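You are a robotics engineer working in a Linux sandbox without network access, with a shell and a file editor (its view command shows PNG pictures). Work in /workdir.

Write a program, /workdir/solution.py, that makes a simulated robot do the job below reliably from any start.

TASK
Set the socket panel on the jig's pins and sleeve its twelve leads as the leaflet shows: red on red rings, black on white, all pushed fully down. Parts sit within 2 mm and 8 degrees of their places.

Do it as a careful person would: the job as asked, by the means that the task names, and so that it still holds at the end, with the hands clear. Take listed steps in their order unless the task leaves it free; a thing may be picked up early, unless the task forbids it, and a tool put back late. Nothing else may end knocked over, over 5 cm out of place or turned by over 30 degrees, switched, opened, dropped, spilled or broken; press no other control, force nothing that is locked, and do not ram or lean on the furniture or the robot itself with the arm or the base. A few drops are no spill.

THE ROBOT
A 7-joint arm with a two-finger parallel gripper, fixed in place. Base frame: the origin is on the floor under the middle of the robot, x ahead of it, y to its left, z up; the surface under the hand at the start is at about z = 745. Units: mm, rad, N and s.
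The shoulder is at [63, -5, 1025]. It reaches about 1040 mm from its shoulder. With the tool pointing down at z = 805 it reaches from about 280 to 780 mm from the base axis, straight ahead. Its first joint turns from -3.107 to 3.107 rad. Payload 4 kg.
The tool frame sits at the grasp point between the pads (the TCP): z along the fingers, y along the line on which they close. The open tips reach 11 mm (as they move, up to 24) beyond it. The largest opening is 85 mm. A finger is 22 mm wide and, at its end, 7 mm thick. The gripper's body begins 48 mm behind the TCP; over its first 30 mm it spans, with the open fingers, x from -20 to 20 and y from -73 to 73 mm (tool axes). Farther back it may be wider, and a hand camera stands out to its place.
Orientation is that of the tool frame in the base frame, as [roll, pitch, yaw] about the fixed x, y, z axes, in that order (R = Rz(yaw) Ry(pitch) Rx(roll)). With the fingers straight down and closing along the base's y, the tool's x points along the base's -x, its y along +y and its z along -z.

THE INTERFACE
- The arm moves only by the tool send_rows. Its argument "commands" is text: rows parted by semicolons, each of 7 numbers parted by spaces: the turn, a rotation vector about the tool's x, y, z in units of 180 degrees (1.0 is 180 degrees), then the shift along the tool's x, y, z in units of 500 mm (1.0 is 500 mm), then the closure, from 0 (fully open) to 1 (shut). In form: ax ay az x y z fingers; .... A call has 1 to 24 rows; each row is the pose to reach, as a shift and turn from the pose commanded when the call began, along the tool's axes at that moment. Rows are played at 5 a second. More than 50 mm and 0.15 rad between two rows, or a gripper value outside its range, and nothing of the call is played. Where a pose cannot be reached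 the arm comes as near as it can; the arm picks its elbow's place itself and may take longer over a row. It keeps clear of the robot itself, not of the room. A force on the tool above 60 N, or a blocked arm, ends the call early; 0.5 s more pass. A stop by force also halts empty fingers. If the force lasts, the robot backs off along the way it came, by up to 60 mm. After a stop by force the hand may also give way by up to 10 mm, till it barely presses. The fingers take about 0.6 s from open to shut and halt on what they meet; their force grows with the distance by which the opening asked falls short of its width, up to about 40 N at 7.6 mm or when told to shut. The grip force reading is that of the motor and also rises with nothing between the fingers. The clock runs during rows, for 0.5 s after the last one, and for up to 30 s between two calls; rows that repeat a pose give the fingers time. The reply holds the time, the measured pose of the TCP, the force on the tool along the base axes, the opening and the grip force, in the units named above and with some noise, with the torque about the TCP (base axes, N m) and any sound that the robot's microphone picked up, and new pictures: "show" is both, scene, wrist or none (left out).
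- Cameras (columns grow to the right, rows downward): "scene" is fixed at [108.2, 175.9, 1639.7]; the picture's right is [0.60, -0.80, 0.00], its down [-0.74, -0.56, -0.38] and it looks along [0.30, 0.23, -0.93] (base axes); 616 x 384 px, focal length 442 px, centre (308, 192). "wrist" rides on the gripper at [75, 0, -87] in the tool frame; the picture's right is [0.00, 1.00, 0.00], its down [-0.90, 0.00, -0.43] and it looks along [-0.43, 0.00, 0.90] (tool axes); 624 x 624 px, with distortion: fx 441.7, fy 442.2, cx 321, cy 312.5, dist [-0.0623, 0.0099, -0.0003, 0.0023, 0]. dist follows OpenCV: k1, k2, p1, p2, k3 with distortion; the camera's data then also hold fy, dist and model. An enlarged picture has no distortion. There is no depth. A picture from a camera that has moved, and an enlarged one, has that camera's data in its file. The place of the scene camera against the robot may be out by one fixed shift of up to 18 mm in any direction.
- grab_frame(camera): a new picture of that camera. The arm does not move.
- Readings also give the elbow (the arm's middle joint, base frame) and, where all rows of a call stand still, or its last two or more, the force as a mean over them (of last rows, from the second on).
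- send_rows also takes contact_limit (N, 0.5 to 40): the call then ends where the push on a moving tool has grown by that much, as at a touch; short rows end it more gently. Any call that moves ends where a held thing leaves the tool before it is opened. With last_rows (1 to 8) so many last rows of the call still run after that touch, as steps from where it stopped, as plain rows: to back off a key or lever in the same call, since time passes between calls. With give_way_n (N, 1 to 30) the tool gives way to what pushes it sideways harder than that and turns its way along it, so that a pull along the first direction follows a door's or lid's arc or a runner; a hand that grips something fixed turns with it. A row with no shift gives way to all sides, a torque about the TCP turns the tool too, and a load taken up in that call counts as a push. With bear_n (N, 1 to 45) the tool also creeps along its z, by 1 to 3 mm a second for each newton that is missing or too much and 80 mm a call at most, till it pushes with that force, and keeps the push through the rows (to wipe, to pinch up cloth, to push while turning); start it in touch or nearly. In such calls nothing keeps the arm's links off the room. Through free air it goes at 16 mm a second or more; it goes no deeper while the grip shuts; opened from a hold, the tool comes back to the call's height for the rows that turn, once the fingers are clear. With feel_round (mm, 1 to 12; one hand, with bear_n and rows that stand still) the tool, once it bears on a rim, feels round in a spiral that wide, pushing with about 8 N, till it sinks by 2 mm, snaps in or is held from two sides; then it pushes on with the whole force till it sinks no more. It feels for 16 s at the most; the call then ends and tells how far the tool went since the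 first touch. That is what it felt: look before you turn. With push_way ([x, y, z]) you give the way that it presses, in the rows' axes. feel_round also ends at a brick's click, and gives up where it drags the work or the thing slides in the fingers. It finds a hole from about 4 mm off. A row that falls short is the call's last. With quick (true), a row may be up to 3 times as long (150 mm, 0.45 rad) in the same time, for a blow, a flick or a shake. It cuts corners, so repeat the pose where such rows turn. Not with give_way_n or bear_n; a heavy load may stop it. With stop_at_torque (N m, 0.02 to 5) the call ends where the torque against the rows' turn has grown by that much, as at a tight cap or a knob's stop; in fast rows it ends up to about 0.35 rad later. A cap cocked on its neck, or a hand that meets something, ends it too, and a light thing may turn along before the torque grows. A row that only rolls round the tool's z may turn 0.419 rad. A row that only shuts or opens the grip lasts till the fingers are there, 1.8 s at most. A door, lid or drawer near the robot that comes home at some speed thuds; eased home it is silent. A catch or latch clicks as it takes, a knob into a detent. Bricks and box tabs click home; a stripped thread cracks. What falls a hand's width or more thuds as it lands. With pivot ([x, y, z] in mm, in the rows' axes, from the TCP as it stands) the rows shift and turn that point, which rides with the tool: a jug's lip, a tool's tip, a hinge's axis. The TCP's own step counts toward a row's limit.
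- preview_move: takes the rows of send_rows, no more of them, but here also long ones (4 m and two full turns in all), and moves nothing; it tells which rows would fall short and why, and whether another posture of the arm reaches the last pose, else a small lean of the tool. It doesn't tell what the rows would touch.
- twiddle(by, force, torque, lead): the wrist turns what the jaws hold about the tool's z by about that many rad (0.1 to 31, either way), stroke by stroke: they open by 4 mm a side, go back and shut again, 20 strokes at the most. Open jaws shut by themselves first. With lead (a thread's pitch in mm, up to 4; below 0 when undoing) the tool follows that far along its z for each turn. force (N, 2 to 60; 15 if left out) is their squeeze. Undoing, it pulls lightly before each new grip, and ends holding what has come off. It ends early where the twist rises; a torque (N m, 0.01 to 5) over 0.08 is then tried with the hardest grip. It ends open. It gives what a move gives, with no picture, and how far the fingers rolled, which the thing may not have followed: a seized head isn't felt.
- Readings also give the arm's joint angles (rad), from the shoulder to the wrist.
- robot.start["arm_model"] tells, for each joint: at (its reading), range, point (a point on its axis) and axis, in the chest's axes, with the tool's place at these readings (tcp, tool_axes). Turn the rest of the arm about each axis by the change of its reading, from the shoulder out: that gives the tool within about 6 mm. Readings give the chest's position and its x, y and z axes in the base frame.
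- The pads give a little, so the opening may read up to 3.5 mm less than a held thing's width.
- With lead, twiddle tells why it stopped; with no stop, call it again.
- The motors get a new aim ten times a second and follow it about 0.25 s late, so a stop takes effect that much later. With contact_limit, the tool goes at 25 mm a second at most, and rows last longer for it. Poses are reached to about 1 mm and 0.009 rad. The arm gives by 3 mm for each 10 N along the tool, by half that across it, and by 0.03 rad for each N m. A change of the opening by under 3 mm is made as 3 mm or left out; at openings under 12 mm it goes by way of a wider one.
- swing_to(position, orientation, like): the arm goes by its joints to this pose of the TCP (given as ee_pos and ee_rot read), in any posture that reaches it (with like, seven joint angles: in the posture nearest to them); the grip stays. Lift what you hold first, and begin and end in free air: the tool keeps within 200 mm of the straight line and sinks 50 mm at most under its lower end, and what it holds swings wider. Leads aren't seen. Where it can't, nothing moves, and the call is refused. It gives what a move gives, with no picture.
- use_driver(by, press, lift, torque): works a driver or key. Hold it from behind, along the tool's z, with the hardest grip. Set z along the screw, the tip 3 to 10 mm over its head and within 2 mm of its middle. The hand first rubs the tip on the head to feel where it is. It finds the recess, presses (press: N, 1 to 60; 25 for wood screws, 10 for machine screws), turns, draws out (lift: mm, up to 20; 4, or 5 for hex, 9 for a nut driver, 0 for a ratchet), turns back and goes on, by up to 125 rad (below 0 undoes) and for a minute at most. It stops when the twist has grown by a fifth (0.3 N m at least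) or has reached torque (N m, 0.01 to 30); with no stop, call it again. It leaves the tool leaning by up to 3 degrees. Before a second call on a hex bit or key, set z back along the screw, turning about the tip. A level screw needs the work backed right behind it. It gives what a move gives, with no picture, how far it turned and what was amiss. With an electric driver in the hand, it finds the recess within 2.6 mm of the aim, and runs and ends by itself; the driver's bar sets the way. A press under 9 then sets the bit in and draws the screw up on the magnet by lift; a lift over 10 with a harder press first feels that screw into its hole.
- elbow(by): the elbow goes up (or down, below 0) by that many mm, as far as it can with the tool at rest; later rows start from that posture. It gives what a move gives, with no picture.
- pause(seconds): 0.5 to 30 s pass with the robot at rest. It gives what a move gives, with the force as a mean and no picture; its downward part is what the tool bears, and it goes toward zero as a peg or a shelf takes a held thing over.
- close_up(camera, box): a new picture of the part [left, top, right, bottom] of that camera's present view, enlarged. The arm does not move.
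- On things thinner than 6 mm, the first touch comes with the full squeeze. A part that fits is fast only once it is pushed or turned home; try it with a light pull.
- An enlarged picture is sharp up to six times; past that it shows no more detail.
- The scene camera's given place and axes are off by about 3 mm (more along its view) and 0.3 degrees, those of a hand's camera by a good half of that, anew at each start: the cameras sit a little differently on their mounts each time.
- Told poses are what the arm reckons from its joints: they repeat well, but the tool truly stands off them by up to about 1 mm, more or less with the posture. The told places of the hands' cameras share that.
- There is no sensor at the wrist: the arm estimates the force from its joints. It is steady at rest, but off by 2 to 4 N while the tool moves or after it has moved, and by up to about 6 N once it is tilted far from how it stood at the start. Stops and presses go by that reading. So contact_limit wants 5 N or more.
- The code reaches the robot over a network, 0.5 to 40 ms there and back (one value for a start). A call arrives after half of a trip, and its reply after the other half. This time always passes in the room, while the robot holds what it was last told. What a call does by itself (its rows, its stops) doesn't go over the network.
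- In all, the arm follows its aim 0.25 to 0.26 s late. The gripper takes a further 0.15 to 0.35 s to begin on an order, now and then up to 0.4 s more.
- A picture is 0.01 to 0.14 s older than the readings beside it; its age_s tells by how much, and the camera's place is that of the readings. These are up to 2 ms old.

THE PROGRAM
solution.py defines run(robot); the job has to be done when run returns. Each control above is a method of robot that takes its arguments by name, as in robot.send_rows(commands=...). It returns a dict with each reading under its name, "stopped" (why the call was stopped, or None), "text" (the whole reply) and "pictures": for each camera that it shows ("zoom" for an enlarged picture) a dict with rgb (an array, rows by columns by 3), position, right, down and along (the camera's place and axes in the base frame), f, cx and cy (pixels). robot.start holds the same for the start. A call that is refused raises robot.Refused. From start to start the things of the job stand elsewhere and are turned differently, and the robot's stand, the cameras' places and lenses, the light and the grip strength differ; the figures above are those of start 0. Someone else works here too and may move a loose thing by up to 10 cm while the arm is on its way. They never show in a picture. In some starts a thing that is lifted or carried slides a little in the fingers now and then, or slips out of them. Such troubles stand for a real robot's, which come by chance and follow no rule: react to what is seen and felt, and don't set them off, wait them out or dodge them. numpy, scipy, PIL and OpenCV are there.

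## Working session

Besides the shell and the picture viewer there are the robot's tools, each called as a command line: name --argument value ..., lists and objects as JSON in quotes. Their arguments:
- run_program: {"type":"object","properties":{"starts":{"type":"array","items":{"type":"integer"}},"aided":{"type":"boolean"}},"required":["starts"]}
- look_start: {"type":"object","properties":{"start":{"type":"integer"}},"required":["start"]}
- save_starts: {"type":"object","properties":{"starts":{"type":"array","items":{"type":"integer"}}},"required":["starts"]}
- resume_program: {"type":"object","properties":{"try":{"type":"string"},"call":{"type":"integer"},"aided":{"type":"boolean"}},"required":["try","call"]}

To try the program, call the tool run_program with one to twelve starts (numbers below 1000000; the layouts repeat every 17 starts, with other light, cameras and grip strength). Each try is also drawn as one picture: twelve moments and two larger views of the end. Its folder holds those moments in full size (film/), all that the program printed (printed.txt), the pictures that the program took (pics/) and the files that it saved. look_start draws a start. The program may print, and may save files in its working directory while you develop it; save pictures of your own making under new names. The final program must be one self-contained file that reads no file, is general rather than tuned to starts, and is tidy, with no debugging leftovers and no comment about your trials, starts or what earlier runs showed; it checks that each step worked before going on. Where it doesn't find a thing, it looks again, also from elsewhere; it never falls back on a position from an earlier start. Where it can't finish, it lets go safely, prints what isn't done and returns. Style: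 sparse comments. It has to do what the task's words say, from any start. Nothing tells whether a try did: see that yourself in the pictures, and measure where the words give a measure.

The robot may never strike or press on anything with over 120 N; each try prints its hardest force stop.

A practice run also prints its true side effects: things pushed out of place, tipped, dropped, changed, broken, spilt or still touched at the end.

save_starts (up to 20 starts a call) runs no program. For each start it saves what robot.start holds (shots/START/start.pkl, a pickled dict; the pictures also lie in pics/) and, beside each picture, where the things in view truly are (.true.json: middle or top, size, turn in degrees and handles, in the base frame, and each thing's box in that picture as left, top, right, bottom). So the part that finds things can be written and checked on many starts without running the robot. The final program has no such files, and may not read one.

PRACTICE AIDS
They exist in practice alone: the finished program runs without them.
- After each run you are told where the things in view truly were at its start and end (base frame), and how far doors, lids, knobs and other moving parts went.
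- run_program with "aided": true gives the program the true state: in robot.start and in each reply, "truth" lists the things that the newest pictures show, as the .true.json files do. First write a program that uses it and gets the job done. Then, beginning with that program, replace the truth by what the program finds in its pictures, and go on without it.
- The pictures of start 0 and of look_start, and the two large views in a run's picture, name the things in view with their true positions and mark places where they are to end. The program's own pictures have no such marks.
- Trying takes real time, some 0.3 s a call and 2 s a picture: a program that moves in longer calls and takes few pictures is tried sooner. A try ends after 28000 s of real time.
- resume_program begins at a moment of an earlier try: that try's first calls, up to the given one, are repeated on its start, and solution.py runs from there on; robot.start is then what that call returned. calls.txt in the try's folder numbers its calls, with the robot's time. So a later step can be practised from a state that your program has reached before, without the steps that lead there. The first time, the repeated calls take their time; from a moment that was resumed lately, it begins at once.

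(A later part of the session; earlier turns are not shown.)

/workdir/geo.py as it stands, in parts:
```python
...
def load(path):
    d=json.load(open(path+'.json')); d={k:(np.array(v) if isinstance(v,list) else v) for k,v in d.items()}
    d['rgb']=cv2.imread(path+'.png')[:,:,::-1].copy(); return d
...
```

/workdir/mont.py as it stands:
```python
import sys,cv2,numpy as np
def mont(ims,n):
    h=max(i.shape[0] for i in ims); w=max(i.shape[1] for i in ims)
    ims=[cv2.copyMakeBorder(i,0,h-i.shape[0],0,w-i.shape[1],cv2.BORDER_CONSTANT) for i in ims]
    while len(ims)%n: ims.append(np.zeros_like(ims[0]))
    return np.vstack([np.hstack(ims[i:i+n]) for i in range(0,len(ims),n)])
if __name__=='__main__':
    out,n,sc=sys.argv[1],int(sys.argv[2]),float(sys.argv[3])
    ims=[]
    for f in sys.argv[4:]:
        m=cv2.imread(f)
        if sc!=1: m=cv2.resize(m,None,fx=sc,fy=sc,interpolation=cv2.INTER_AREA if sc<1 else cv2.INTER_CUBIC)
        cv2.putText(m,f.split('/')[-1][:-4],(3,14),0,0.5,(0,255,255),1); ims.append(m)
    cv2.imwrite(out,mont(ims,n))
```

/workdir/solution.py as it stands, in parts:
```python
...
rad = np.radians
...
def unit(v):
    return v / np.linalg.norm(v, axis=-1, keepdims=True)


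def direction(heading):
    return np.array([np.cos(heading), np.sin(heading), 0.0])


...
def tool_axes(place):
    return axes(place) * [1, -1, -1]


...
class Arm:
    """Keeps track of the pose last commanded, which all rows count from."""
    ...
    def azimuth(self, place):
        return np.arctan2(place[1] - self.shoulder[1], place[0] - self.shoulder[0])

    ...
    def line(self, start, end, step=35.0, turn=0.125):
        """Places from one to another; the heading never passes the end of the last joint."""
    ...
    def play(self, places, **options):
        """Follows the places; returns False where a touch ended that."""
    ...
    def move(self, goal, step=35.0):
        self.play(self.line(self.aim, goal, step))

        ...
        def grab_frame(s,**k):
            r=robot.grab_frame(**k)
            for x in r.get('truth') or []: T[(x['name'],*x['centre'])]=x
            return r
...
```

run_program --starts '[34,35,36,105,38,39,23,41,25,43]' --aided true

```text
start 34: the program ran to its end; ended at 46 s after 32 calls; force stops 0; side effects: none; picture: runs/022_start34/film.png
truly, at the start (base frame, mm): twelve-up socket panel middle [390.0, 318.0, 763.0], turned -44.0 degrees; long black sleeve middle [447.0, 572.0, 749.0], turned 55.0 degrees; long black sleeve middle [442.0, 500.0, 748.0], turned 141.0 degrees; long black sleeve middle [586.0, 421.0, 749.0], turned -177.0 degrees; long black sleeve middle [530.0, 227.0, 749.0], turned -176.0 degrees; long black sleeve middle [297.0, 412.0, 749.0], turned 163.0 degrees; long black sleeve middle [235.0, 464.0, 749.0], turned 23.0 degrees; long black sleeve middle [527.0, 492.0, 749.0], turned 68.0 degrees; long black sleeve middle [519.0, 330.0, 761.0], turned -120.0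 degrees; long red sleeve middle [458.0, 494.0, 748.0], turned 78.0 degrees; long red sleeve middle [624.0, 281.0, 748.0], turned -48.0 degrees; long red sleeve middle [465.0, 180.0, 749.0], turned -177.0 degrees; long red sleeve middle [452.0, 338.0, 749.0], turned 109.0 degrees
truly, at the end (base frame, mm): twelve-up socket panel middle [390.0, 318.0, 763.0], turned -44.0 degrees; long black sleeve middle [447.0, 572.0, 749.0], turned 55.0 degrees; long black sleeve middle [442.0, 500.0, 748.0], turned 141.0 degrees; long black sleeve middle [586.0, 421.0, 749.0], turned -177.0 degrees; long black sleeve middle [530.0, 227.0, 749.0], turned -176.0 degrees; long black sleeve middle [297.0, 412.0, 749.0], turned 163.0 degrees; long black sleeve middle [235.0, 464.0, 749.0], turned 23.0 degrees; long black sleeve middle [527.0, 492.0, 749.0], turned 68.0 degrees; long black sleeve middle [519.0, 330.0, 761.0], turned -120.0 degrees; long red sleeve middle [458.0, 494.0, 748.0], turned 78.0 degrees; long red sleeve middle [624.0, 281.0, 748.0], turned -48.0 degrees; long red sleeve middle [452.0, 338.0, 749.0], turned 109.0 degrees; leaflet middle [602.0, 598.0, 878.0], turned -45.0 degrees
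[ 1.688  0.34   0.082  1.206 -0.03   1.597  0.037]

start 35: the program ran to its end; ended at 46 s after 31 calls; force stops 0; side effects: none; picture: runs/022_start35/film.png
truly, at the start (base frame, mm): twelve-up socket panel middle [470.0, 306.0, 763.0], turned -47.0 degrees; long black sleeve middle [540.0, 312.0, 748.0], turned 31.0 degrees; long black sleeve middle [486.0, 543.0, 749.0], turned 2.0 degrees; long black sleeve middle [357.0, 441.0, 749.0], turned -20.0 degrees; long black sleeve middle [345.0, 509.0, 759.0], turned 163.0 degrees; long black sleeve middle [397.0, 637.0, 749.0], turned 141.0 degrees; long black sleeve middle [467.0, 603.0, 749.0], turned 79.0 degrees; long black sleeve middle [583.0, 222.0, 749.0], turned -5.0 degrees; long red sleeve middle [721.0, 241.0, 759.0], turned 153.0 degrees; long red sleeve middle [598.0, 327.0, 760.0], turned 152.0 degrees; long red sleeve middle [492.0, 405.0, 760.0], turned -150.0 degrees; long red sleeve middle [606.0, 181.0, 749.0], turned -155.0 degrees
truly, at the end (base frame, mm): twelve-up socket panel middle [470.0, 306.0, 763.0], turned -47.0 degrees; long black sleeve middle [540.0, 312.0, 748.0], turned 31.0 degrees; long black sleeve middle [486.0, 543.0, 749.0], turned 2.0 degrees; long black sleeve middle [357.0, 441.0, 749.0], turned -20.0 degrees; long black sleeve middle [345.0, 509.0, 759.0], turned 163.0 degrees; long black sleeve middle [534.0, 421.0, 761.0], turned -141.0 degrees; long black sleeve middle [397.0, 637.0, 749.0], turned 141.0 degrees; long black sleeve middle [467.0, 603.0, 749.0], turned 79.0 degrees; long black sleeve middle [583.0, 222.0, 749.0], turned -5.0 degrees; long red sleeve middle [721.0, 241.0, 759.0], turned 153.0 degrees; long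 red sleeve middle [598.0, 327.0, 760.0], turned 152.0 degrees; long red sleeve middle [492.0, 405.0, 760.0], turned -150.0 degrees; long red sleeve middle [606.0, 181.0, 749.0], turned -155.0 degrees; leaflet middle [709.0, 493.0, 878.0], turned -46.0 degrees
[ 0.038  0.457  0.016  1.028 -0.005  1.655  0.005]

start 36: the program ran to its end; ended at 30 s after 26 calls; force stops 0; side effects: none; picture: runs/022_start36/film.png
truly, at the start (base frame, mm): twelve-up socket panel middle [540.0, 173.0, 763.0], turned -155.0 degrees; long black sleeve middle [371.0, 552.0, 749.0], turned 98.0 degrees; long black sleeve middle [320.0, 378.0, 749.0], turned 6.0 degrees; long black sleeve middle [165.0, 628.0, 759.0], turned -89.0 degrees; long black sleeve middle [135.0, 713.0, 749.0], turned -17.0 degrees; long black sleeve middle [42.0, 572.0, 749.0], turned -97.0 degrees; long black sleeve middle [218.0, 519.0, 759.0], turned -70.0 degrees; long black sleeve middle [331.0, 593.0, 749.0], turned 124.0 degrees; long black sleeve middle [276.0, 527.0, 761.0], turned -61.0 degrees; long red sleeve middle [523.0, 439.0, 749.0], turned 124.0 degrees; long red sleeve middle [341.0, 436.0, 761.0], turned 165.0 degrees; long red sleeve middle [278.0, 402.0, 749.0], turned 166.0 degrees; long red sleeve middle [374.0, 409.0, 760.0], turned 163.0 degrees; leaflet middle [570.0, 571.0, 878.0], turned -44.0 degrees
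truly, at the end (base frame, mm): twelve-up socket panel middle [540.0, 173.0, 763.0], turned -155.0 degrees; long black sleeve middle [371.0, 552.0, 749.0], turned 98.0 degrees; long black sleeve middle [320.0, 378.0, 749.0], turned 6.0 degrees; long black sleeve middle [165.0, 628.0, 759.0], turned -89.0 degrees; long black sleeve middle [135.0, 713.0, 749.0], turned -17.0 degrees; long black sleeve middle [42.0, 572.0, 749.0], turned -97.0 degrees; long black sleeve middle [218.0, 519.0, 759.0], turned -70.0 degrees; long black sleeve middle [331.0, 593.0, 749.0], turned 124.0 degrees; long black sleeve middle [276.0, 527.0, 761.0], turned -61.0 degrees; long red sleeve middle [523.0, 439.0, 749.0], turned 124.0 degrees; long red sleeve middle [341.0, 436.0, 761.0], turned 165.0 degrees; long red sleeve middle [278.0, 402.0, 749.0], turned 166.0 degrees; long red sleeve middle [374.0, 409.0, 760.0], turned 163.0 degrees; leaflet middle [570.0, 571.0, 878.0], turned -44.0 degrees
[ 1.353  0.286  0.269  1.286 -0.073  1.58   0.075]

start 105: the program ran to its end; ended at 42 s after 30 calls; force stops 0; side effects: none; picture: runs/022_start105/film.png
truly, at the start (base frame, mm): twelve-up socket panel middle [382.0, 601.0, 763.0], turned 129.0 degrees; long black sleeve middle [246.0, 687.0, 749.0], turned 29.0 degrees; long black sleeve middle [350.0, 340.0, 749.0], turned -84.0 degrees; long black sleeve middle [269.0, 427.0, 748.0], turned 162.0 degrees; long black sleeve middle [273.0, 352.0, 749.0], turned -172.0 degrees; long black sleeve middle [297.0, 488.0, 758.0], turned 33.0 degrees; long black sleeve middle [209.0, 448.0, 749.0], turned -37.0 degrees; long black sleeve middle [363.0, 301.0, 749.0], turned 5.0 degrees; long red sleeve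 middle [756.0, 189.0, 749.0], turned -162.0 degrees; long red sleeve middle [663.0, 381.0, 749.0], turned -95.0 degrees; long red sleeve middle [361.0, 250.0, 749.0], turned 7.0 degrees
truly, at the end (base frame, mm): twelve-up socket panel middle [382.0, 601.0, 763.0], turned 129.0 degrees; long black sleeve middle [246.0, 687.0, 749.0], turned 29.0 degrees; long black sleeve middle [350.0, 340.0, 749.0], turned -84.0 degrees; long black sleeve middle [269.0, 427.0, 748.0], turned 162.0 degrees; long black sleeve middle [273.0, 352.0, 749.0], turned -172.0 degrees; long black sleeve middle [297.0, 488.0, 758.0], turned 33.0 degrees; long black sleeve middle [209.0, 448.0, 749.0], turned -37.0 degrees; long black sleeve middle [363.0, 301.0, 749.0], turned 5.0 degrees; long black sleeve middle [486.0, 538.0, 749.0], turned -30.0 degrees; long red sleeve middle [530.0, 480.0, 749.0], turned 113.0 degrees; long red sleeve middle [663.0, 381.0, 749.0], turned -95.0 degrees; long red sleeve middle [361.0, 250.0, 749.0], turned 7.0 degrees; leaflet middle [550.0, 655.0, 878.0], turned -46.0 degrees
[-0.471  0.197 -0.791  1.461  0.14   1.543  0.314]

start 38: the program ran to its end; ended at 32 s after 26 calls; force stops 0; side effects: none; picture: runs/022_start38/film.png
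truly, at the start (base frame, mm): twelve-up socket panel middle [450.0, 243.0, 763.0], turned -46.0 degrees; long black sleeve middle [109.0, 552.0, 749.0], turned 39.0 degrees; long black sleeve middle [191.0, 658.0, 748.0], turned -18.0 degrees; long black sleeve middle [348.0, 404.0, 749.0], turned 174.0 degrees; long black sleeve middle [175.0, 688.0, 749.0], turned -51.0 degrees; long black sleeve middle [149.0, 559.0, 749.0], turned -8.0 degrees; long black sleeve middle [239.0, 547.0, 759.0], turned -98.0 degrees; long red sleeve middle [372.0, 373.0, 749.0], turned 45.0 degrees; long red sleeve middle [457.0, 523.0, 749.0], turned 21.0 degrees; long red sleeve middle [487.0, 122.0, 749.0], turned -27.0 degrees
truly, at the end (base frame, mm): twelve-up socket panel middle [450.0, 243.0, 763.0], turned -46.0 degrees; long black sleeve middle [109.0, 552.0, 749.0], turned 39.0 degrees; long black sleeve middle [191.0, 658.0, 748.0], turned -18.0 degrees; long black sleeve middle [348.0, 404.0, 749.0], turned 174.0 degrees; long black sleeve middle [175.0, 688.0, 749.0], turned -51.0 degrees; long black sleeve middle [149.0, 559.0, 749.0], turned -8.0 degrees; long black sleeve middle [239.0, 547.0, 759.0], turned -98.0 degrees; long black sleeve middle [379.0, 608.0, 749.0], turned 110.0 degrees; long red sleeve middle [372.0, 373.0, 749.0], turned 45.0 degrees; long red sleeve middle [457.0, 523.0, 749.0], turned 21.0 degrees; long red sleeve middle [411.0, 554.0, 748.0], turned -126.0 degrees; leaflet middle [542.0, 650.0, 878.0], turned -42.0 degrees
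[ 0.794  0.166  0.054  1.436 -0.009  1.543  0.038]

start 39: the program ran to its end; ended at 34 s after 26 calls; force stops 0; side effects: none; picture: runs/022_start39/film.png
truly, at the start (base frame, mm): twelve-up socket panel middle [481.0, 209.0, 763.0], turned -16.0 degrees; long black sleeve middle [178.0, 441.0, 749.0], turned 62.0 degrees; long black sleeve middle [384.0, 329.0, 749.0], turned 174.0 degrees; long black sleeve middle [499.0, 414.0, 761.0], turned 177.0 degrees; long black sleeve middle [268.0, 384.0, 749.0], turned 98.0 degrees; long black sleeve middle [438.0, 462.0, 761.0], turned -149.0 degrees; long black sleeve middle [199.0, 464.0, 748.0], turned 24.0 degrees; long black sleeve middle [287.0, 442.0, 749.0], turned 159.0 degrees; long black sleeve middle [313.0, 518.0, 759.0], turned -179.0 degrees; long red sleeve middle [677.0, 155.0, 749.0], turned 142.0 degrees; long red sleeve middle [371.0, 505.0, 748.0], turned -160.0 degrees; long red sleeve middle [640.0, 387.0, 749.0], turned 116.0 degrees
truly, at the end (base frame, mm): twelve-up socket panel middle [481.0, 209.0, 763.0], turned -16.0 degrees; long black sleeve middle [384.0, 329.0, 749.0], turned 174.0 degrees; long black sleeve middle [499.0, 414.0, 761.0], turned 177.0 degrees; long black sleeve middle [268.0, 384.0, 749.0], turned 98.0 degrees; long black sleeve middle [438.0, 462.0, 761.0], turned -149.0 degrees; long black sleeve middle [287.0, 442.0, 749.0], turned 159.0 degrees; long black sleeve middle [313.0, 518.0, 759.0], turned -179.0 degrees; long red sleeve middle [516.0, 481.0, 749.0], turned -155.0 degrees; long red sleeve middle [677.0, 155.0, 749.0], turned 142.0 degrees; long red sleeve middle [371.0, 505.0, 748.0], turned -160.0 degrees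; long red sleeve middle [640.0, 387.0, 749.0], turned 116.0 degrees; leaflet middle [610.0, 621.0, 878.0], turned -39.0 degrees
[ 0.941  0.178  0.138  1.422 -0.024  1.539  0.054]

start 23: the program ran to its end; ended at 45 s after 31 calls; force stops 0; side effects: none; picture: runs/022_start23/film.png
truly, at the start (base frame, mm): twelve-up socket panel middle [384.0, 446.0, 763.0], turned -42.0 degrees; long black sleeve middle [256.0, 503.0, 749.0], turned -6.0 degrees; long black sleeve middle [474.0, 460.0, 749.0], turned -170.0 degrees; long black sleeve middle [547.0, 273.0, 749.0], turned 174.0 degrees; long black sleeve middle [360.0, 375.0, 749.0], turned 25.0 degrees; long black sleeve middle [483.0, 508.0, 761.0], turned -59.0 degrees; long black sleeve middle [367.0, 563.0, 759.0], turned 70.0 degrees; long black sleeve middle [523.0, 476.0, 761.0], turned 90.0 degrees; long black sleeve middle [570.0, 425.0, 760.0], turned 171.0 degrees; long red sleeve middle [518.0, 315.0, 749.0], turned -141.0 degrees; long red sleeve middle [545.0, 348.0, 749.0], turned 62.0 degrees; long red sleeve middle [695.0, 390.0, 749.0], turned -97.0 degrees; long red sleeve middle [572.0, 480.0, 761.0], turned -110.0 degrees
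truly, at the end (base frame, mm): twelve-up socket panel middle [384.0, 446.0, 763.0], turned -42.0 degrees; long black sleeve middle [256.0, 503.0, 749.0], turned -6.0 degrees; long black sleeve middle [474.0, 460.0, 749.0], turned -170.0 degrees; long black sleeve middle [547.0, 273.0, 749.0], turned 174.0 degrees; long black sleeve middle [360.0, 375.0, 749.0], turned 25.0 degrees; long black sleeve middle [483.0, 508.0, 761.0], turned -59.0 degrees; long black sleeve middle [367.0, 563.0, 759.0], turned 70.0 degrees; long black sleeve middle [523.0, 476.0, 761.0], turned 90.0 degrees; long black sleeve middle [570.0, 425.0, 760.0], turned 171.0 degrees; long red sleeve middle [518.0, 315.0, 749.0], turned -141.0 degrees; long red sleeve middle [545.0, 348.0, 749.0], turned 62.0 degrees; long red sleeve middle [695.0, 390.0, 749.0], turned -97.0 degrees; long red sleeve middle [572.0, 480.0, 761.0], turned -110.0 degrees; leaflet middle [602.0, 736.0, 878.0], turned -64.0 degrees
[ 0.021  0.461  0.007  1.019 -0.003  1.663  0.009]

start 41: the program ran to its end; ended at 36 s after 28 calls; force stops 0; side effects: none; picture: runs/022_start41/film.png
truly, at the start (base frame, mm): twelve-up socket panel middle [347.0, 300.0, 763.0], turned -55.0 degrees; long black sleeve middle [244.0, 422.0, 749.0], turned -63.0 degrees; long black sleeve middle [353.0, 549.0, 759.0], turned 82.0 degrees; long black sleeve middle [256.0, 509.0, 749.0], turned 97.0 degrees; long black sleeve middle [270.0, 459.0, 749.0], turned -44.0 degrees; long black sleeve middle [398.0, 381.0, 749.0], turned -154.0 degrees; long black sleeve middle [175.0, 482.0, 749.0], turned -103.0 degrees; long black sleeve middle [307.0, 545.0, 759.0], turned 24.0 degrees; long black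 sleeve middle [603.0, 301.0, 748.0], turned -59.0 degrees; long red sleeve middle [523.0, 432.0, 749.0], turned 54.0 degrees; long red sleeve middle [419.0, 345.0, 749.0], turned 14.0 degrees; long red sleeve middle [618.0, 212.0, 759.0], turned -160.0 degrees; long red sleeve middle [520.0, 341.0, 761.0], turned -120.0 degrees
truly, at the end (base frame, mm): twelve-up socket panel middle [347.0, 300.0, 763.0], turned -55.0 degrees; long black sleeve middle [244.0, 422.0, 749.0], turned -63.0 degrees; long black sleeve middle [270.0, 459.0, 749.0], turned -44.0 degrees; long black sleeve middle [398.0, 381.0, 749.0], turned -154.0 degrees; long black sleeve middle [175.0, 482.0, 749.0], turned -103.0 degrees; long black sleeve middle [603.0, 301.0, 748.0], turned -59.0 degrees; long red sleeve middle [523.0, 432.0, 749.0], turned 54.0 degrees; long red sleeve middle [419.0, 345.0, 749.0], turned 14.0 degrees; long red sleeve middle [618.0, 212.0, 759.0], turned -160.0 degrees; long red sleeve middle [520.0, 341.0, 761.0], turned -120.0 degrees; leaflet middle [587.0, 594.0, 878.0], turned -33.0 degrees
[ 1.388  0.291  0.237  1.278 -0.066  1.578  0.077]

start 25: the program ran to its end; ended at 48 s after 31 calls; force stops 0; side effects: none; picture: runs/022_start25/film.png
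truly, at the start (base frame, mm): twelve-up socket panel middle [310.0, 354.0, 763.0], turned 151.0 degrees; long black sleeve middle [352.0, 613.0, 749.0], turned -10.0 degrees; long black sleeve middle [309.0, 464.0, 749.0], turned 88.0 degrees; long black sleeve middle [329.0, 491.0, 761.0], turned -152.0 degrees; long black sleeve middle [427.0, 361.0, 748.0], turned -114.0 degrees; long black sleeve middle [379.0, 389.0, 749.0], turned 119.0 degrees; long black sleeve middle [510.0, 414.0, 761.0], turned -56.0 degrees; long black sleeve middle [319.0, 760.0, 749.0], turned -132.0 degrees; long black sleeve middle [282.0, 740.0, 749.0], turned -116.0 degrees; long red sleeve middle [570.0, 400.0, 749.0], turned 79.0 degrees; long red sleeve middle [642.0, 301.0, 749.0], turned 137.0 degrees; long red sleeve middle [433.0, 234.0, 749.0], turned -59.0 degrees; long red sleeve middle [722.0, 278.0, 749.0], turned -99.0 degrees
truly, at the end (base frame, mm): twelve-up socket panel middle [310.0, 354.0, 763.0], turned 151.0 degrees; long black sleeve middle [352.0, 613.0, 749.0], turned -10.0 degrees; long black sleeve middle [309.0, 464.0, 749.0], turned 88.0 degrees; long black sleeve middle [329.0, 491.0, 761.0], turned -152.0 degrees; long black sleeve middle [427.0, 361.0, 748.0], turned -114.0 degrees; long black sleeve middle [379.0, 389.0, 749.0], turned 119.0 degrees; long black sleeve middle [510.0, 414.0, 761.0], turned -56.0 degrees; long black sleeve middle [319.0, 760.0, 749.0], turned -132.0 degrees; long black sleeve middle [282.0, 740.0, 749.0], turned -116.0 degrees; long red sleeve middle [570.0, 400.0, 749.0], turned 79.0 degrees; long red sleeve middle [433.0, 234.0, 749.0], turned -59.0 degrees; long red sleeve middle [722.0, 278.0, 749.0],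 turned -99.0 degrees; leaflet middle [540.0, 634.0, 878.0], turned -45.0 degrees
[-0.065  0.457  0.014  1.023 -0.005  1.658  0.007]

start 43: the program crashed; ended at 2 s after 2 calls; force stops 0; side effects: none; picture: runs/022_start43/film.png
truly, at the start (base frame, mm): twelve-up socket panel middle [338.0, 333.0, 763.0], turned -55.0 degrees; long black sleeve middle [356.0, 477.0, 761.0], turned 47.0 degrees; long black sleeve middle [408.0, 554.0, 749.0], turned -171.0 degrees; long black sleeve middle [366.0, 624.0, 749.0], turned 127.0 degrees; long black sleeve middle [198.0, 768.0, 749.0], turned 171.0 degrees; long black sleeve middle [392.0, 461.0, 761.0], turned 156.0 degrees; long black sleeve middle [381.0, 582.0, 749.0], turned -140.0 degrees; long black sleeve middle [205.0, 494.0, 749.0], turned 167.0 degrees; long black sleeve middle [422.0, 525.0, 748.0], turned -72.0 degrees; long red sleeve middle [289.0, 464.0, 749.0], turned -99.0 degrees; long red sleeve middle [630.0, 304.0, 748.0], turned 21.0 degrees; long red sleeve middle [418.0, 339.0, 749.0], turned -125.0 degrees; long red sleeve middle [478.0, 474.0, 749.0], turned -135.0 degrees
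truly, at the end (base frame, mm): twelve-up socket panel middle [338.0, 333.0, 763.0], turned -55.0 degrees; long black sleeve middle [356.0, 477.0, 761.0], turned 47.0 degrees; long black sleeve middle [408.0, 554.0, 749.0], turned -171.0 degrees; long black sleeve middle [366.0, 624.0, 749.0], turned 127.0 degrees; long black sleeve middle [198.0, 768.0, 749.0], turned 171.0 degrees; long black sleeve middle [392.0, 461.0, 761.0], turned 156.0 degrees; long black sleeve middle [381.0, 582.0, 749.0], turned -140.0 degrees; long black sleeve middle [205.0, 494.0, 749.0], turned 167.0 degrees; long black sleeve middle [422.0, 525.0, 748.0], turned -72.0 degrees; long red sleeve middle [289.0, 464.0, 749.0], turned -99.0 degrees; long red sleeve middle [630.0, 304.0, 748.0], turned 21.0 degrees; long red sleeve middle [418.0, 339.0, 749.0], turned -125.0 degrees; long red sleeve middle [478.0, 474.0, 749.0], turned -135.0 degrees
Traceback (most recent call last):
  File "solution.py", line 606, in run
    arm.unwind(1120); print(arm.joints)
    ~~~~~~~~~~^^^^^^
  File "solution.py", line 559, in unwind
    self.play([self.aim - [0, 0, 0, share * self.joints[6], 0] for share in np.linspace(0.05, 1, 22)])
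    ~~~~~~~~~^^^^^^^^^^^^^^^^^^^^^^^^^^^^^^^^^^^^^^^^^^^^^^^^^^^^^^^^^^^^^^^^^^^^^^^^^^^^^^^^^^^^^^^^^
  File "solution.py", line 520, in play
    raise Trouble('the arm fell short' if short else f"the arm was stopped: {self.reply['stopped']}")
<run_path>.Trouble: the arm was stopped: stopped in row 2: the arm was blocked (arm near the robot's body); the commanded pose is now the measured one
```

```bash
cd /workdir; python - <<'E'
import pickle,numpy as np,glob
for i in (43,109,111,114,9):
    s=pickle.load(open(f'shots/{i}/start.pkl','rb')); print(i,s['pictures']['scene']['position'],s['elbow'],s['ee_pos'])
print(s.keys()); print(s['arm_model'])
E
ls runs/022_start43/film; python mont.py v/a.png 2 1 shots/43/pics/000_scene.png shots/43/pics/000_wrist.png shots/114/pics/000_scene.png shots/109/pics/000_wrist.png
```

```text
43 [  47.6  329.  1755.5] [54.1, 164.1, 1411.9] [-40.3, 458.0, 1041.0]
109 [ 328.1   52.  1672.7] [51.8, 157.0, 1415.1] [-3.6, 460.1, 1038.3]
111 [ 349.    68.6 1720.6] [58.9, 71.2, 1439.0] [19.6, 375.6, 1060.5]
114 [ 319.7  184.4 1773.6] [49.9, 157.9, 1415.1] [4.2, 459.7, 1027.9]
9 [-458.6  539.6 1355.7] [231.0, -50.0, 1406.1] [470.1, 144.3, 1034.1]
dict_keys(['stopped', 'text', 'time', 'ee_pos', 'ee_rot', 'force', 'moment', 'width', 'grip_force', 'joint angles', 'elbow', 'chest position', 'chest axes', 'pictures', 'arm_model'])
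{'at': [-0.24295, 0.4496, -0.88349, 1.4933, 0.35099, 1.3645, 2.47749], 'range': [[-3.05433, 3.05433], [-2.19911, 2.19911], [-3.05433, 3.05433], [0.03491, 2.53073], [-3.05433, 3.05433], [-2.04204, 2.04204], [-3.05433, 3.05433]], 'point': [[60.0, 0.0, -128.4], [58.7, -5.2, 0.0], [145.9, -33.4, 189.5], [231.3, -50.4, 381.1], [388.7, 80.2, 340.5], [470.2, 144.2, 318.7], [470.1, 144.3, 151.3]], 'axis': [[0.0, 0.0, 1.0], [0.2406, 0.9706, 0.0], [-0.4218, 0.1046, -0.9006], [-0.5231, 0.7833, 0.3359], [-0.771, -0.6029, 0.2052], [-0.6161, 0.7877, -0.0006], [-0.0001, 0.0007, 1.0]], 'slides': [False, False, False, False, False, False, False], 'tcp': [470.2, 144.2, 9.2], 'tool_axes': [[-1.0, 0.0003, -0.0001], [0.0003, 1.0, -0.0007], [0.0001, -0.0007, -1.0]]}
00_0s.png
01_0s.png
02_0s.png
03_0s.png
04_0s.png
05_0s.png
06_2s.png
07_2s.png
08_2s.png
09_2s.png
10_2s.png
11_2s.png
```

View /workdir/v/a.png

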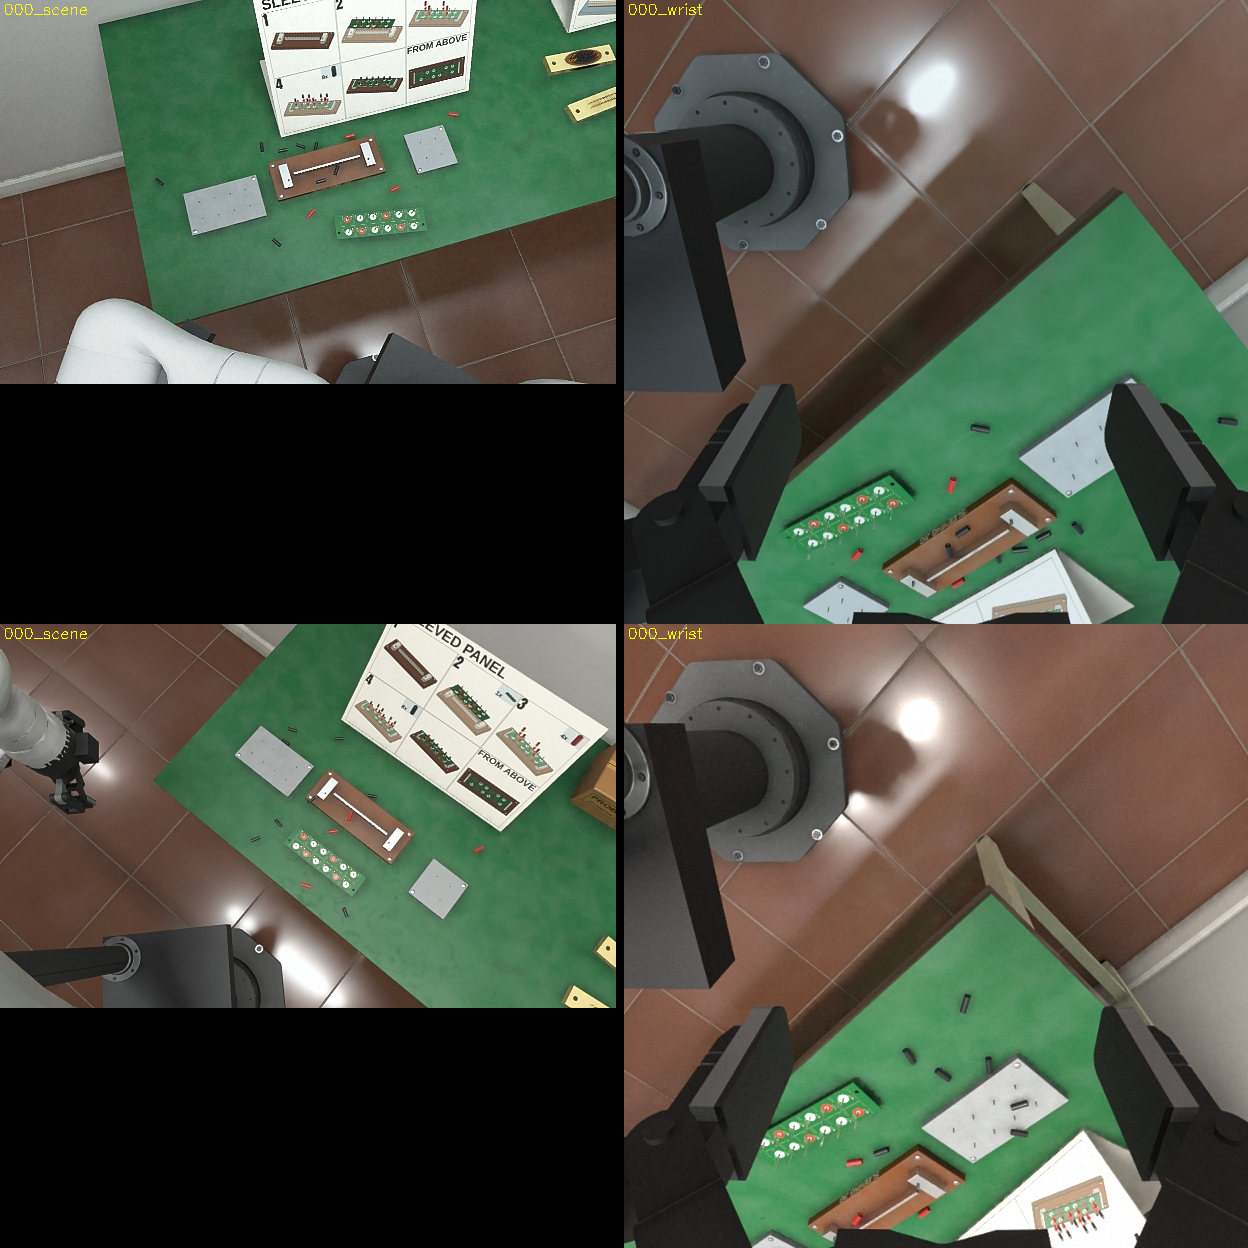

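```bash
cd /workdir; cat > exp/e11.py <<'E'
def run(robot):
    arm=Arm(robot); print(robot.start['pictures']['scene']['position'])
    for az in np.linspace(arm.azimuth(arm.place),0.2,5)[1:]:
        arm.move(np.r_[60+540*np.cos(az),540*np.sin(az),1060,az+1.4,0])
    for p,h,t in (([640,-100,1200],3.0,-60),([640,-100,1300],2.7,110),([400,-500,1300],2.0,110)):
        R=tool_axes(np.r_[p,h,rad(115)])
        try:
            robot.swing_to(position=p,orientation=Rotation.from_matrix(R).as_euler('xyz').tolist()); robot.grab_frame(camera='wrist')
        except robot.Refused as e: print(e)
    for p,h in (([500,-250,1350],1.5),([550,100,1350],2.0)):
        R=tool_axes(np.r_[p,h,rad(115)])@Rotation.from_rotvec([0,0,0]).as_matrix()
        x=direction(h+1.2)*-1; z=direction(h+1.2-np.pi/2*0.9); x=unit(x-z*(x@z)); R=np.c_[x,np.cross(z,x),z]
        try:
            robot.swing_to(position=p,orientation=Rotation.from_matrix(R).as_euler('xyz').tolist()); robot.grab_frame(camera='wrist')
        except robot.Refused as e: print(e)
E
cat src/*.py exp/e11.py > solution.py
```

```text
(no output)
```

run_program --starts '[43]'

```text
start 43: the program ran to its end; ended at 14 s after 10 calls; force stops 0; side effects: none; picture: runs/023_start43/film.png
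truly, at the start (base frame, mm): twelve-up socket panel middle [338.0, 333.0, 763.0], turned -55.0 degrees; long black sleeve middle [356.0, 477.0, 761.0], turned 47.0 degrees; long black sleeve middle [408.0, 554.0, 749.0], turned -171.0 degrees; long black sleeve middle [366.0, 624.0, 749.0], turned 127.0 degrees; long black sleeve middle [198.0, 768.0, 749.0], turned 171.0 degrees; long black sleeve middle [392.0, 461.0, 761.0], turned 156.0 degrees; long black sleeve middle [381.0, 582.0, 749.0], turned -140.0 degrees; long black sleeve middle [205.0, 494.0, 749.0], turned 167.0 degrees; long black sleeve middle [422.0, 525.0, 748.0], turned -72.0 degrees; long red sleeve middle [289.0, 464.0, 749.0], turned -99.0 degrees; long red sleeve middle [630.0, 304.0, 748.0], turned 21.0 degrees; long red sleeve middle [418.0, 339.0, 749.0], turned -125.0 degrees; long red sleeve middle [478.0, 474.0, 749.0], turned -135.0 degrees
truly, at the end (base frame, mm): twelve-up socket panel middle [338.0, 333.0, 763.0], turned -55.0 degrees; long black sleeve middle [356.0, 477.0, 761.0], turned 47.0 degrees; long black sleeve middle [408.0, 554.0, 749.0], turned -171.0 degrees; long black sleeve middle [366.0, 624.0, 749.0], turned 127.0 degrees; long black sleeve middle [198.0, 768.0, 749.0], turned 171.0 degrees; long black sleeve middle [392.0, 461.0, 761.0], turned 156.0 degrees; long black sleeve middle [381.0, 582.0, 749.0], turned -140.0 degrees; long black sleeve middle [205.0, 494.0, 749.0], turned 167.0 degrees; long red sleeve middle [289.0, 464.0, 749.0], turned -99.0 degrees; long red sleeve middle [630.0, 304.0, 748.0], turned 21.0 degrees; long red sleeve middle [418.0, 339.0, 749.0], turned -125.0 degrees; long red sleeve middle [478.0, 474.0, 749.0], turned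 -135.0 degrees
[  47.6  329.  1755.5]
it found no way there; nothing moved
it found no way there; nothing moved
it found no way there; nothing moved
it found no way there; nothing moved
```

```bash
cd /workdir; ls runs/023_start43/pics; python mont.py v/a.png 4 0.62 $(ls runs/023_start43/pics/*wrist.png | tail -1) runs/023_start43/film/11* $(for i in 0 1 3 4 7 9 13 16 110 115; do ls shots/$i/pics/000_scene.png; done)
```

```text
000_scene.json
000_scene.png
000_wrist.json
000_wrist.png
012_wrist.json
012_wrist.png
```

View /workdir/v/a.png

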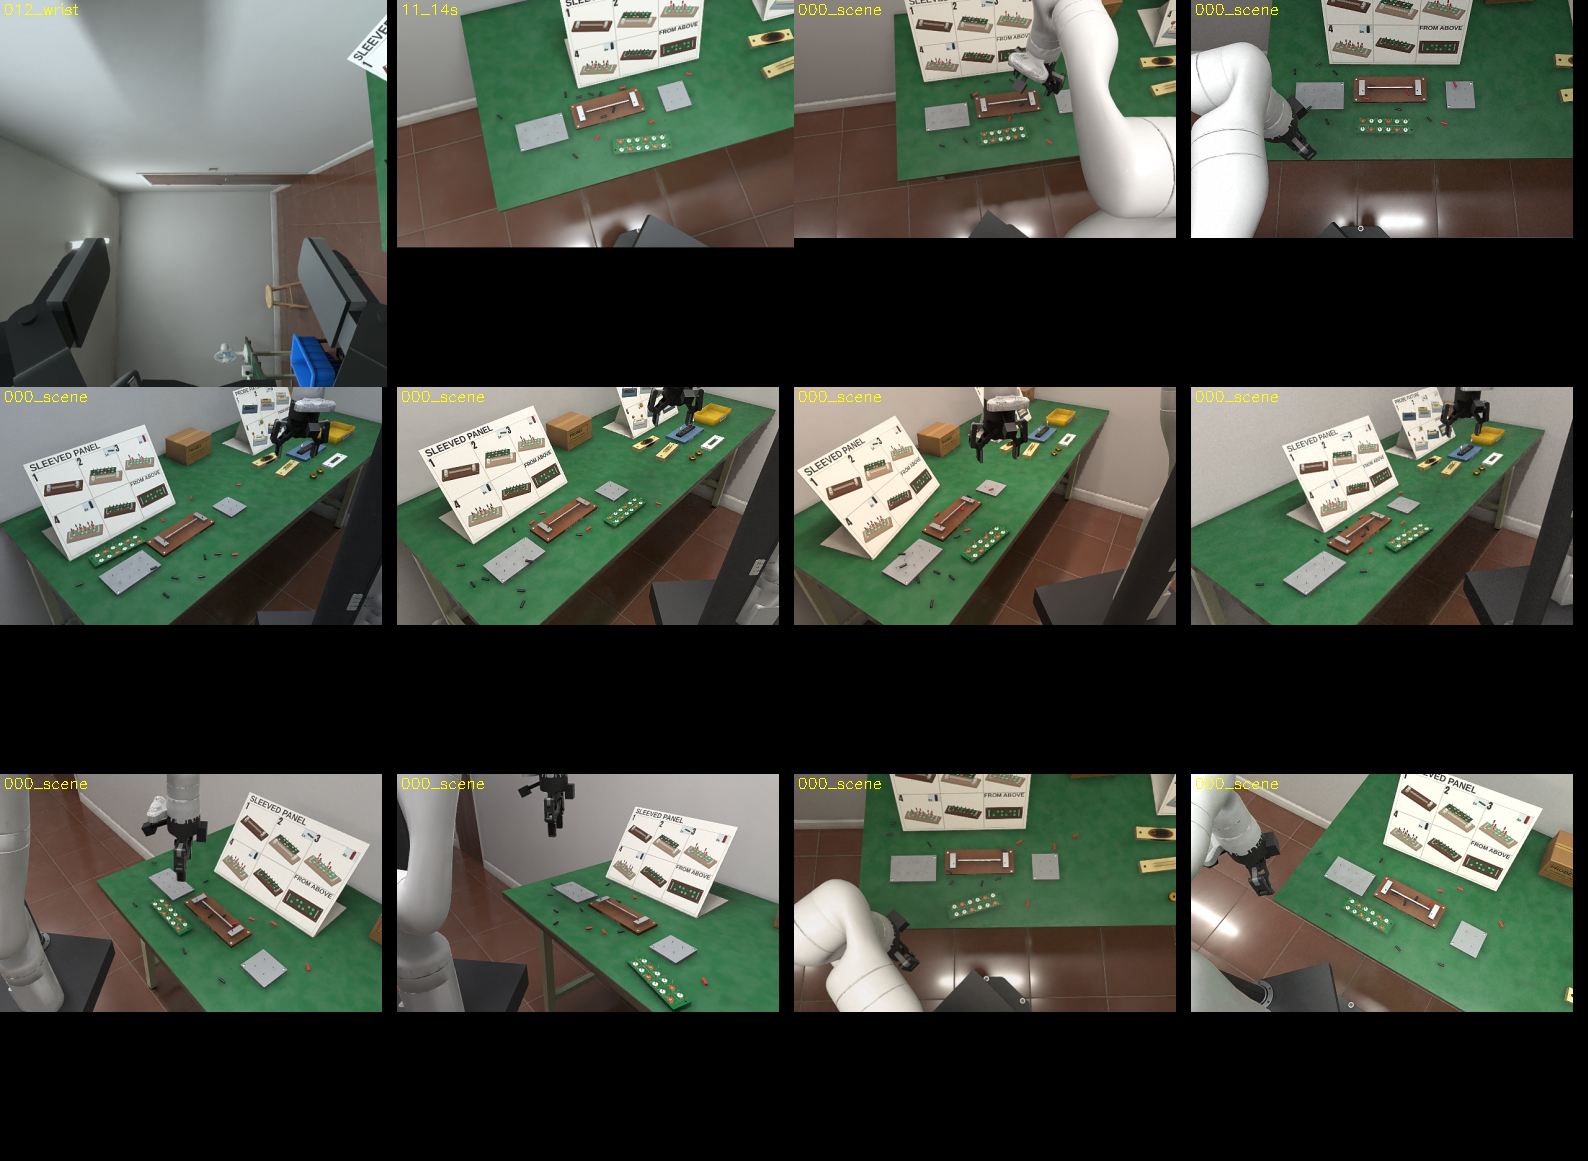

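```bash
cd /workdir; cat > exp/e11.py <<'E'
def run(robot):
    arm=Arm(robot)
    P=lambda az,r,z: np.r_[60+r*np.cos(az),r*np.sin(az),z,az+.5,0]
    arm.move(P(1.2,450,1040))
    for r,z in ((380,900),(480,900),(580,900),(680,900),(450,1080),(560,1080)):
        arm.move(P(1.35,r,z)); 
        try:
            for az in np.arange(1.45,2.3,.12): arm.play(arm.line(arm.aim,P(az,r,z),15))
            print(r,z,'free')
        except Trouble as e: print(r,z,round(arm.azimuth(arm.place),2),arm.joints,arm.reply['elbow'],str(e)[:90])
        try: arm.move(P(1.35,r,z))
        except Trouble as e: print('back',e)
E
cat src/*.py exp/e11.py > solution.py
```

```text
(no output)
```

run_program --starts '[43]'

```text
start 43: the program ran to its end; ended at 95 s after 57 calls; force stops 0; side effects: none; picture: runs/024_start43/film.png
truly, at the start (base frame, mm): twelve-up socket panel middle [338.0, 333.0, 763.0], turned -55.0 degrees; long black sleeve middle [356.0, 477.0, 761.0], turned 47.0 degrees; long black sleeve middle [408.0, 554.0, 749.0], turned -171.0 degrees; long black sleeve middle [366.0, 624.0, 749.0], turned 127.0 degrees; long black sleeve middle [198.0, 768.0, 749.0], turned 171.0 degrees; long black sleeve middle [392.0, 461.0, 761.0], turned 156.0 degrees; long black sleeve middle [381.0, 582.0, 749.0], turned -140.0 degrees; long black sleeve middle [205.0, 494.0, 749.0], turned 167.0 degrees; long black sleeve middle [422.0, 525.0, 748.0], turned -72.0 degrees; long red sleeve middle [289.0, 464.0, 749.0], turned -99.0 degrees; long red sleeve middle [630.0, 304.0, 748.0], turned 21.0 degrees; long red sleeve middle [418.0, 339.0, 749.0], turned -125.0 degrees; long red sleeve middle [478.0, 474.0, 749.0], turned -135.0 degrees
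truly, at the end (base frame, mm): twelve-up socket panel middle [338.0, 333.0, 763.0], turned -55.0 degrees; long black sleeve middle [356.0, 477.0, 761.0], turned 47.0 degrees; long black sleeve middle [408.0, 554.0, 749.0], turned -171.0 degrees; long black sleeve middle [366.0, 624.0, 749.0], turned 127.0 degrees; long black sleeve middle [198.0, 768.0, 749.0], turned 171.0 degrees; long black sleeve middle [392.0, 461.0, 761.0], turned 156.0 degrees; long black sleeve middle [381.0, 582.0, 749.0], turned -140.0 degrees; long black sleeve middle [205.0, 494.0, 749.0], turned 167.0 degrees; long black sleeve middle [422.0, 525.0, 748.0], turned -72.0 degrees; long red sleeve middle [289.0, 464.0, 749.0], turned -99.0 degrees; long red sleeve middle [630.0, 304.0, 748.0], turned 21.0 degrees; long red sleeve middle [418.0, 339.0, 749.0], turned -125.0 degrees; long red sleeve middle [478.0, 474.0, 749.0], turned -135.0 degrees
380 900 1.88 [ 1.552  0.393 -0.442  1.937  0.225  0.859  0.272] [69.0, 158.0, 1415.1] the arm was stopped: stopped in row 4: the arm was blocked (arm near the robot's body); th
480 900 2.17 [ 1.778  0.635 -0.625  1.599  0.414  1.042  0.147] [15.1, 243.0, 1365.1] the arm was stopped: stopped in row 1: the arm was blocked (arm near the robot's body); th
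580 900 free
680 900 2.13 [ 1.894  1.274 -1.403  0.574  1.272  1.73   0.164] [-57.0, 383.0, 1153.9] the arm fell short
450 1080 free
560 1080 free
```

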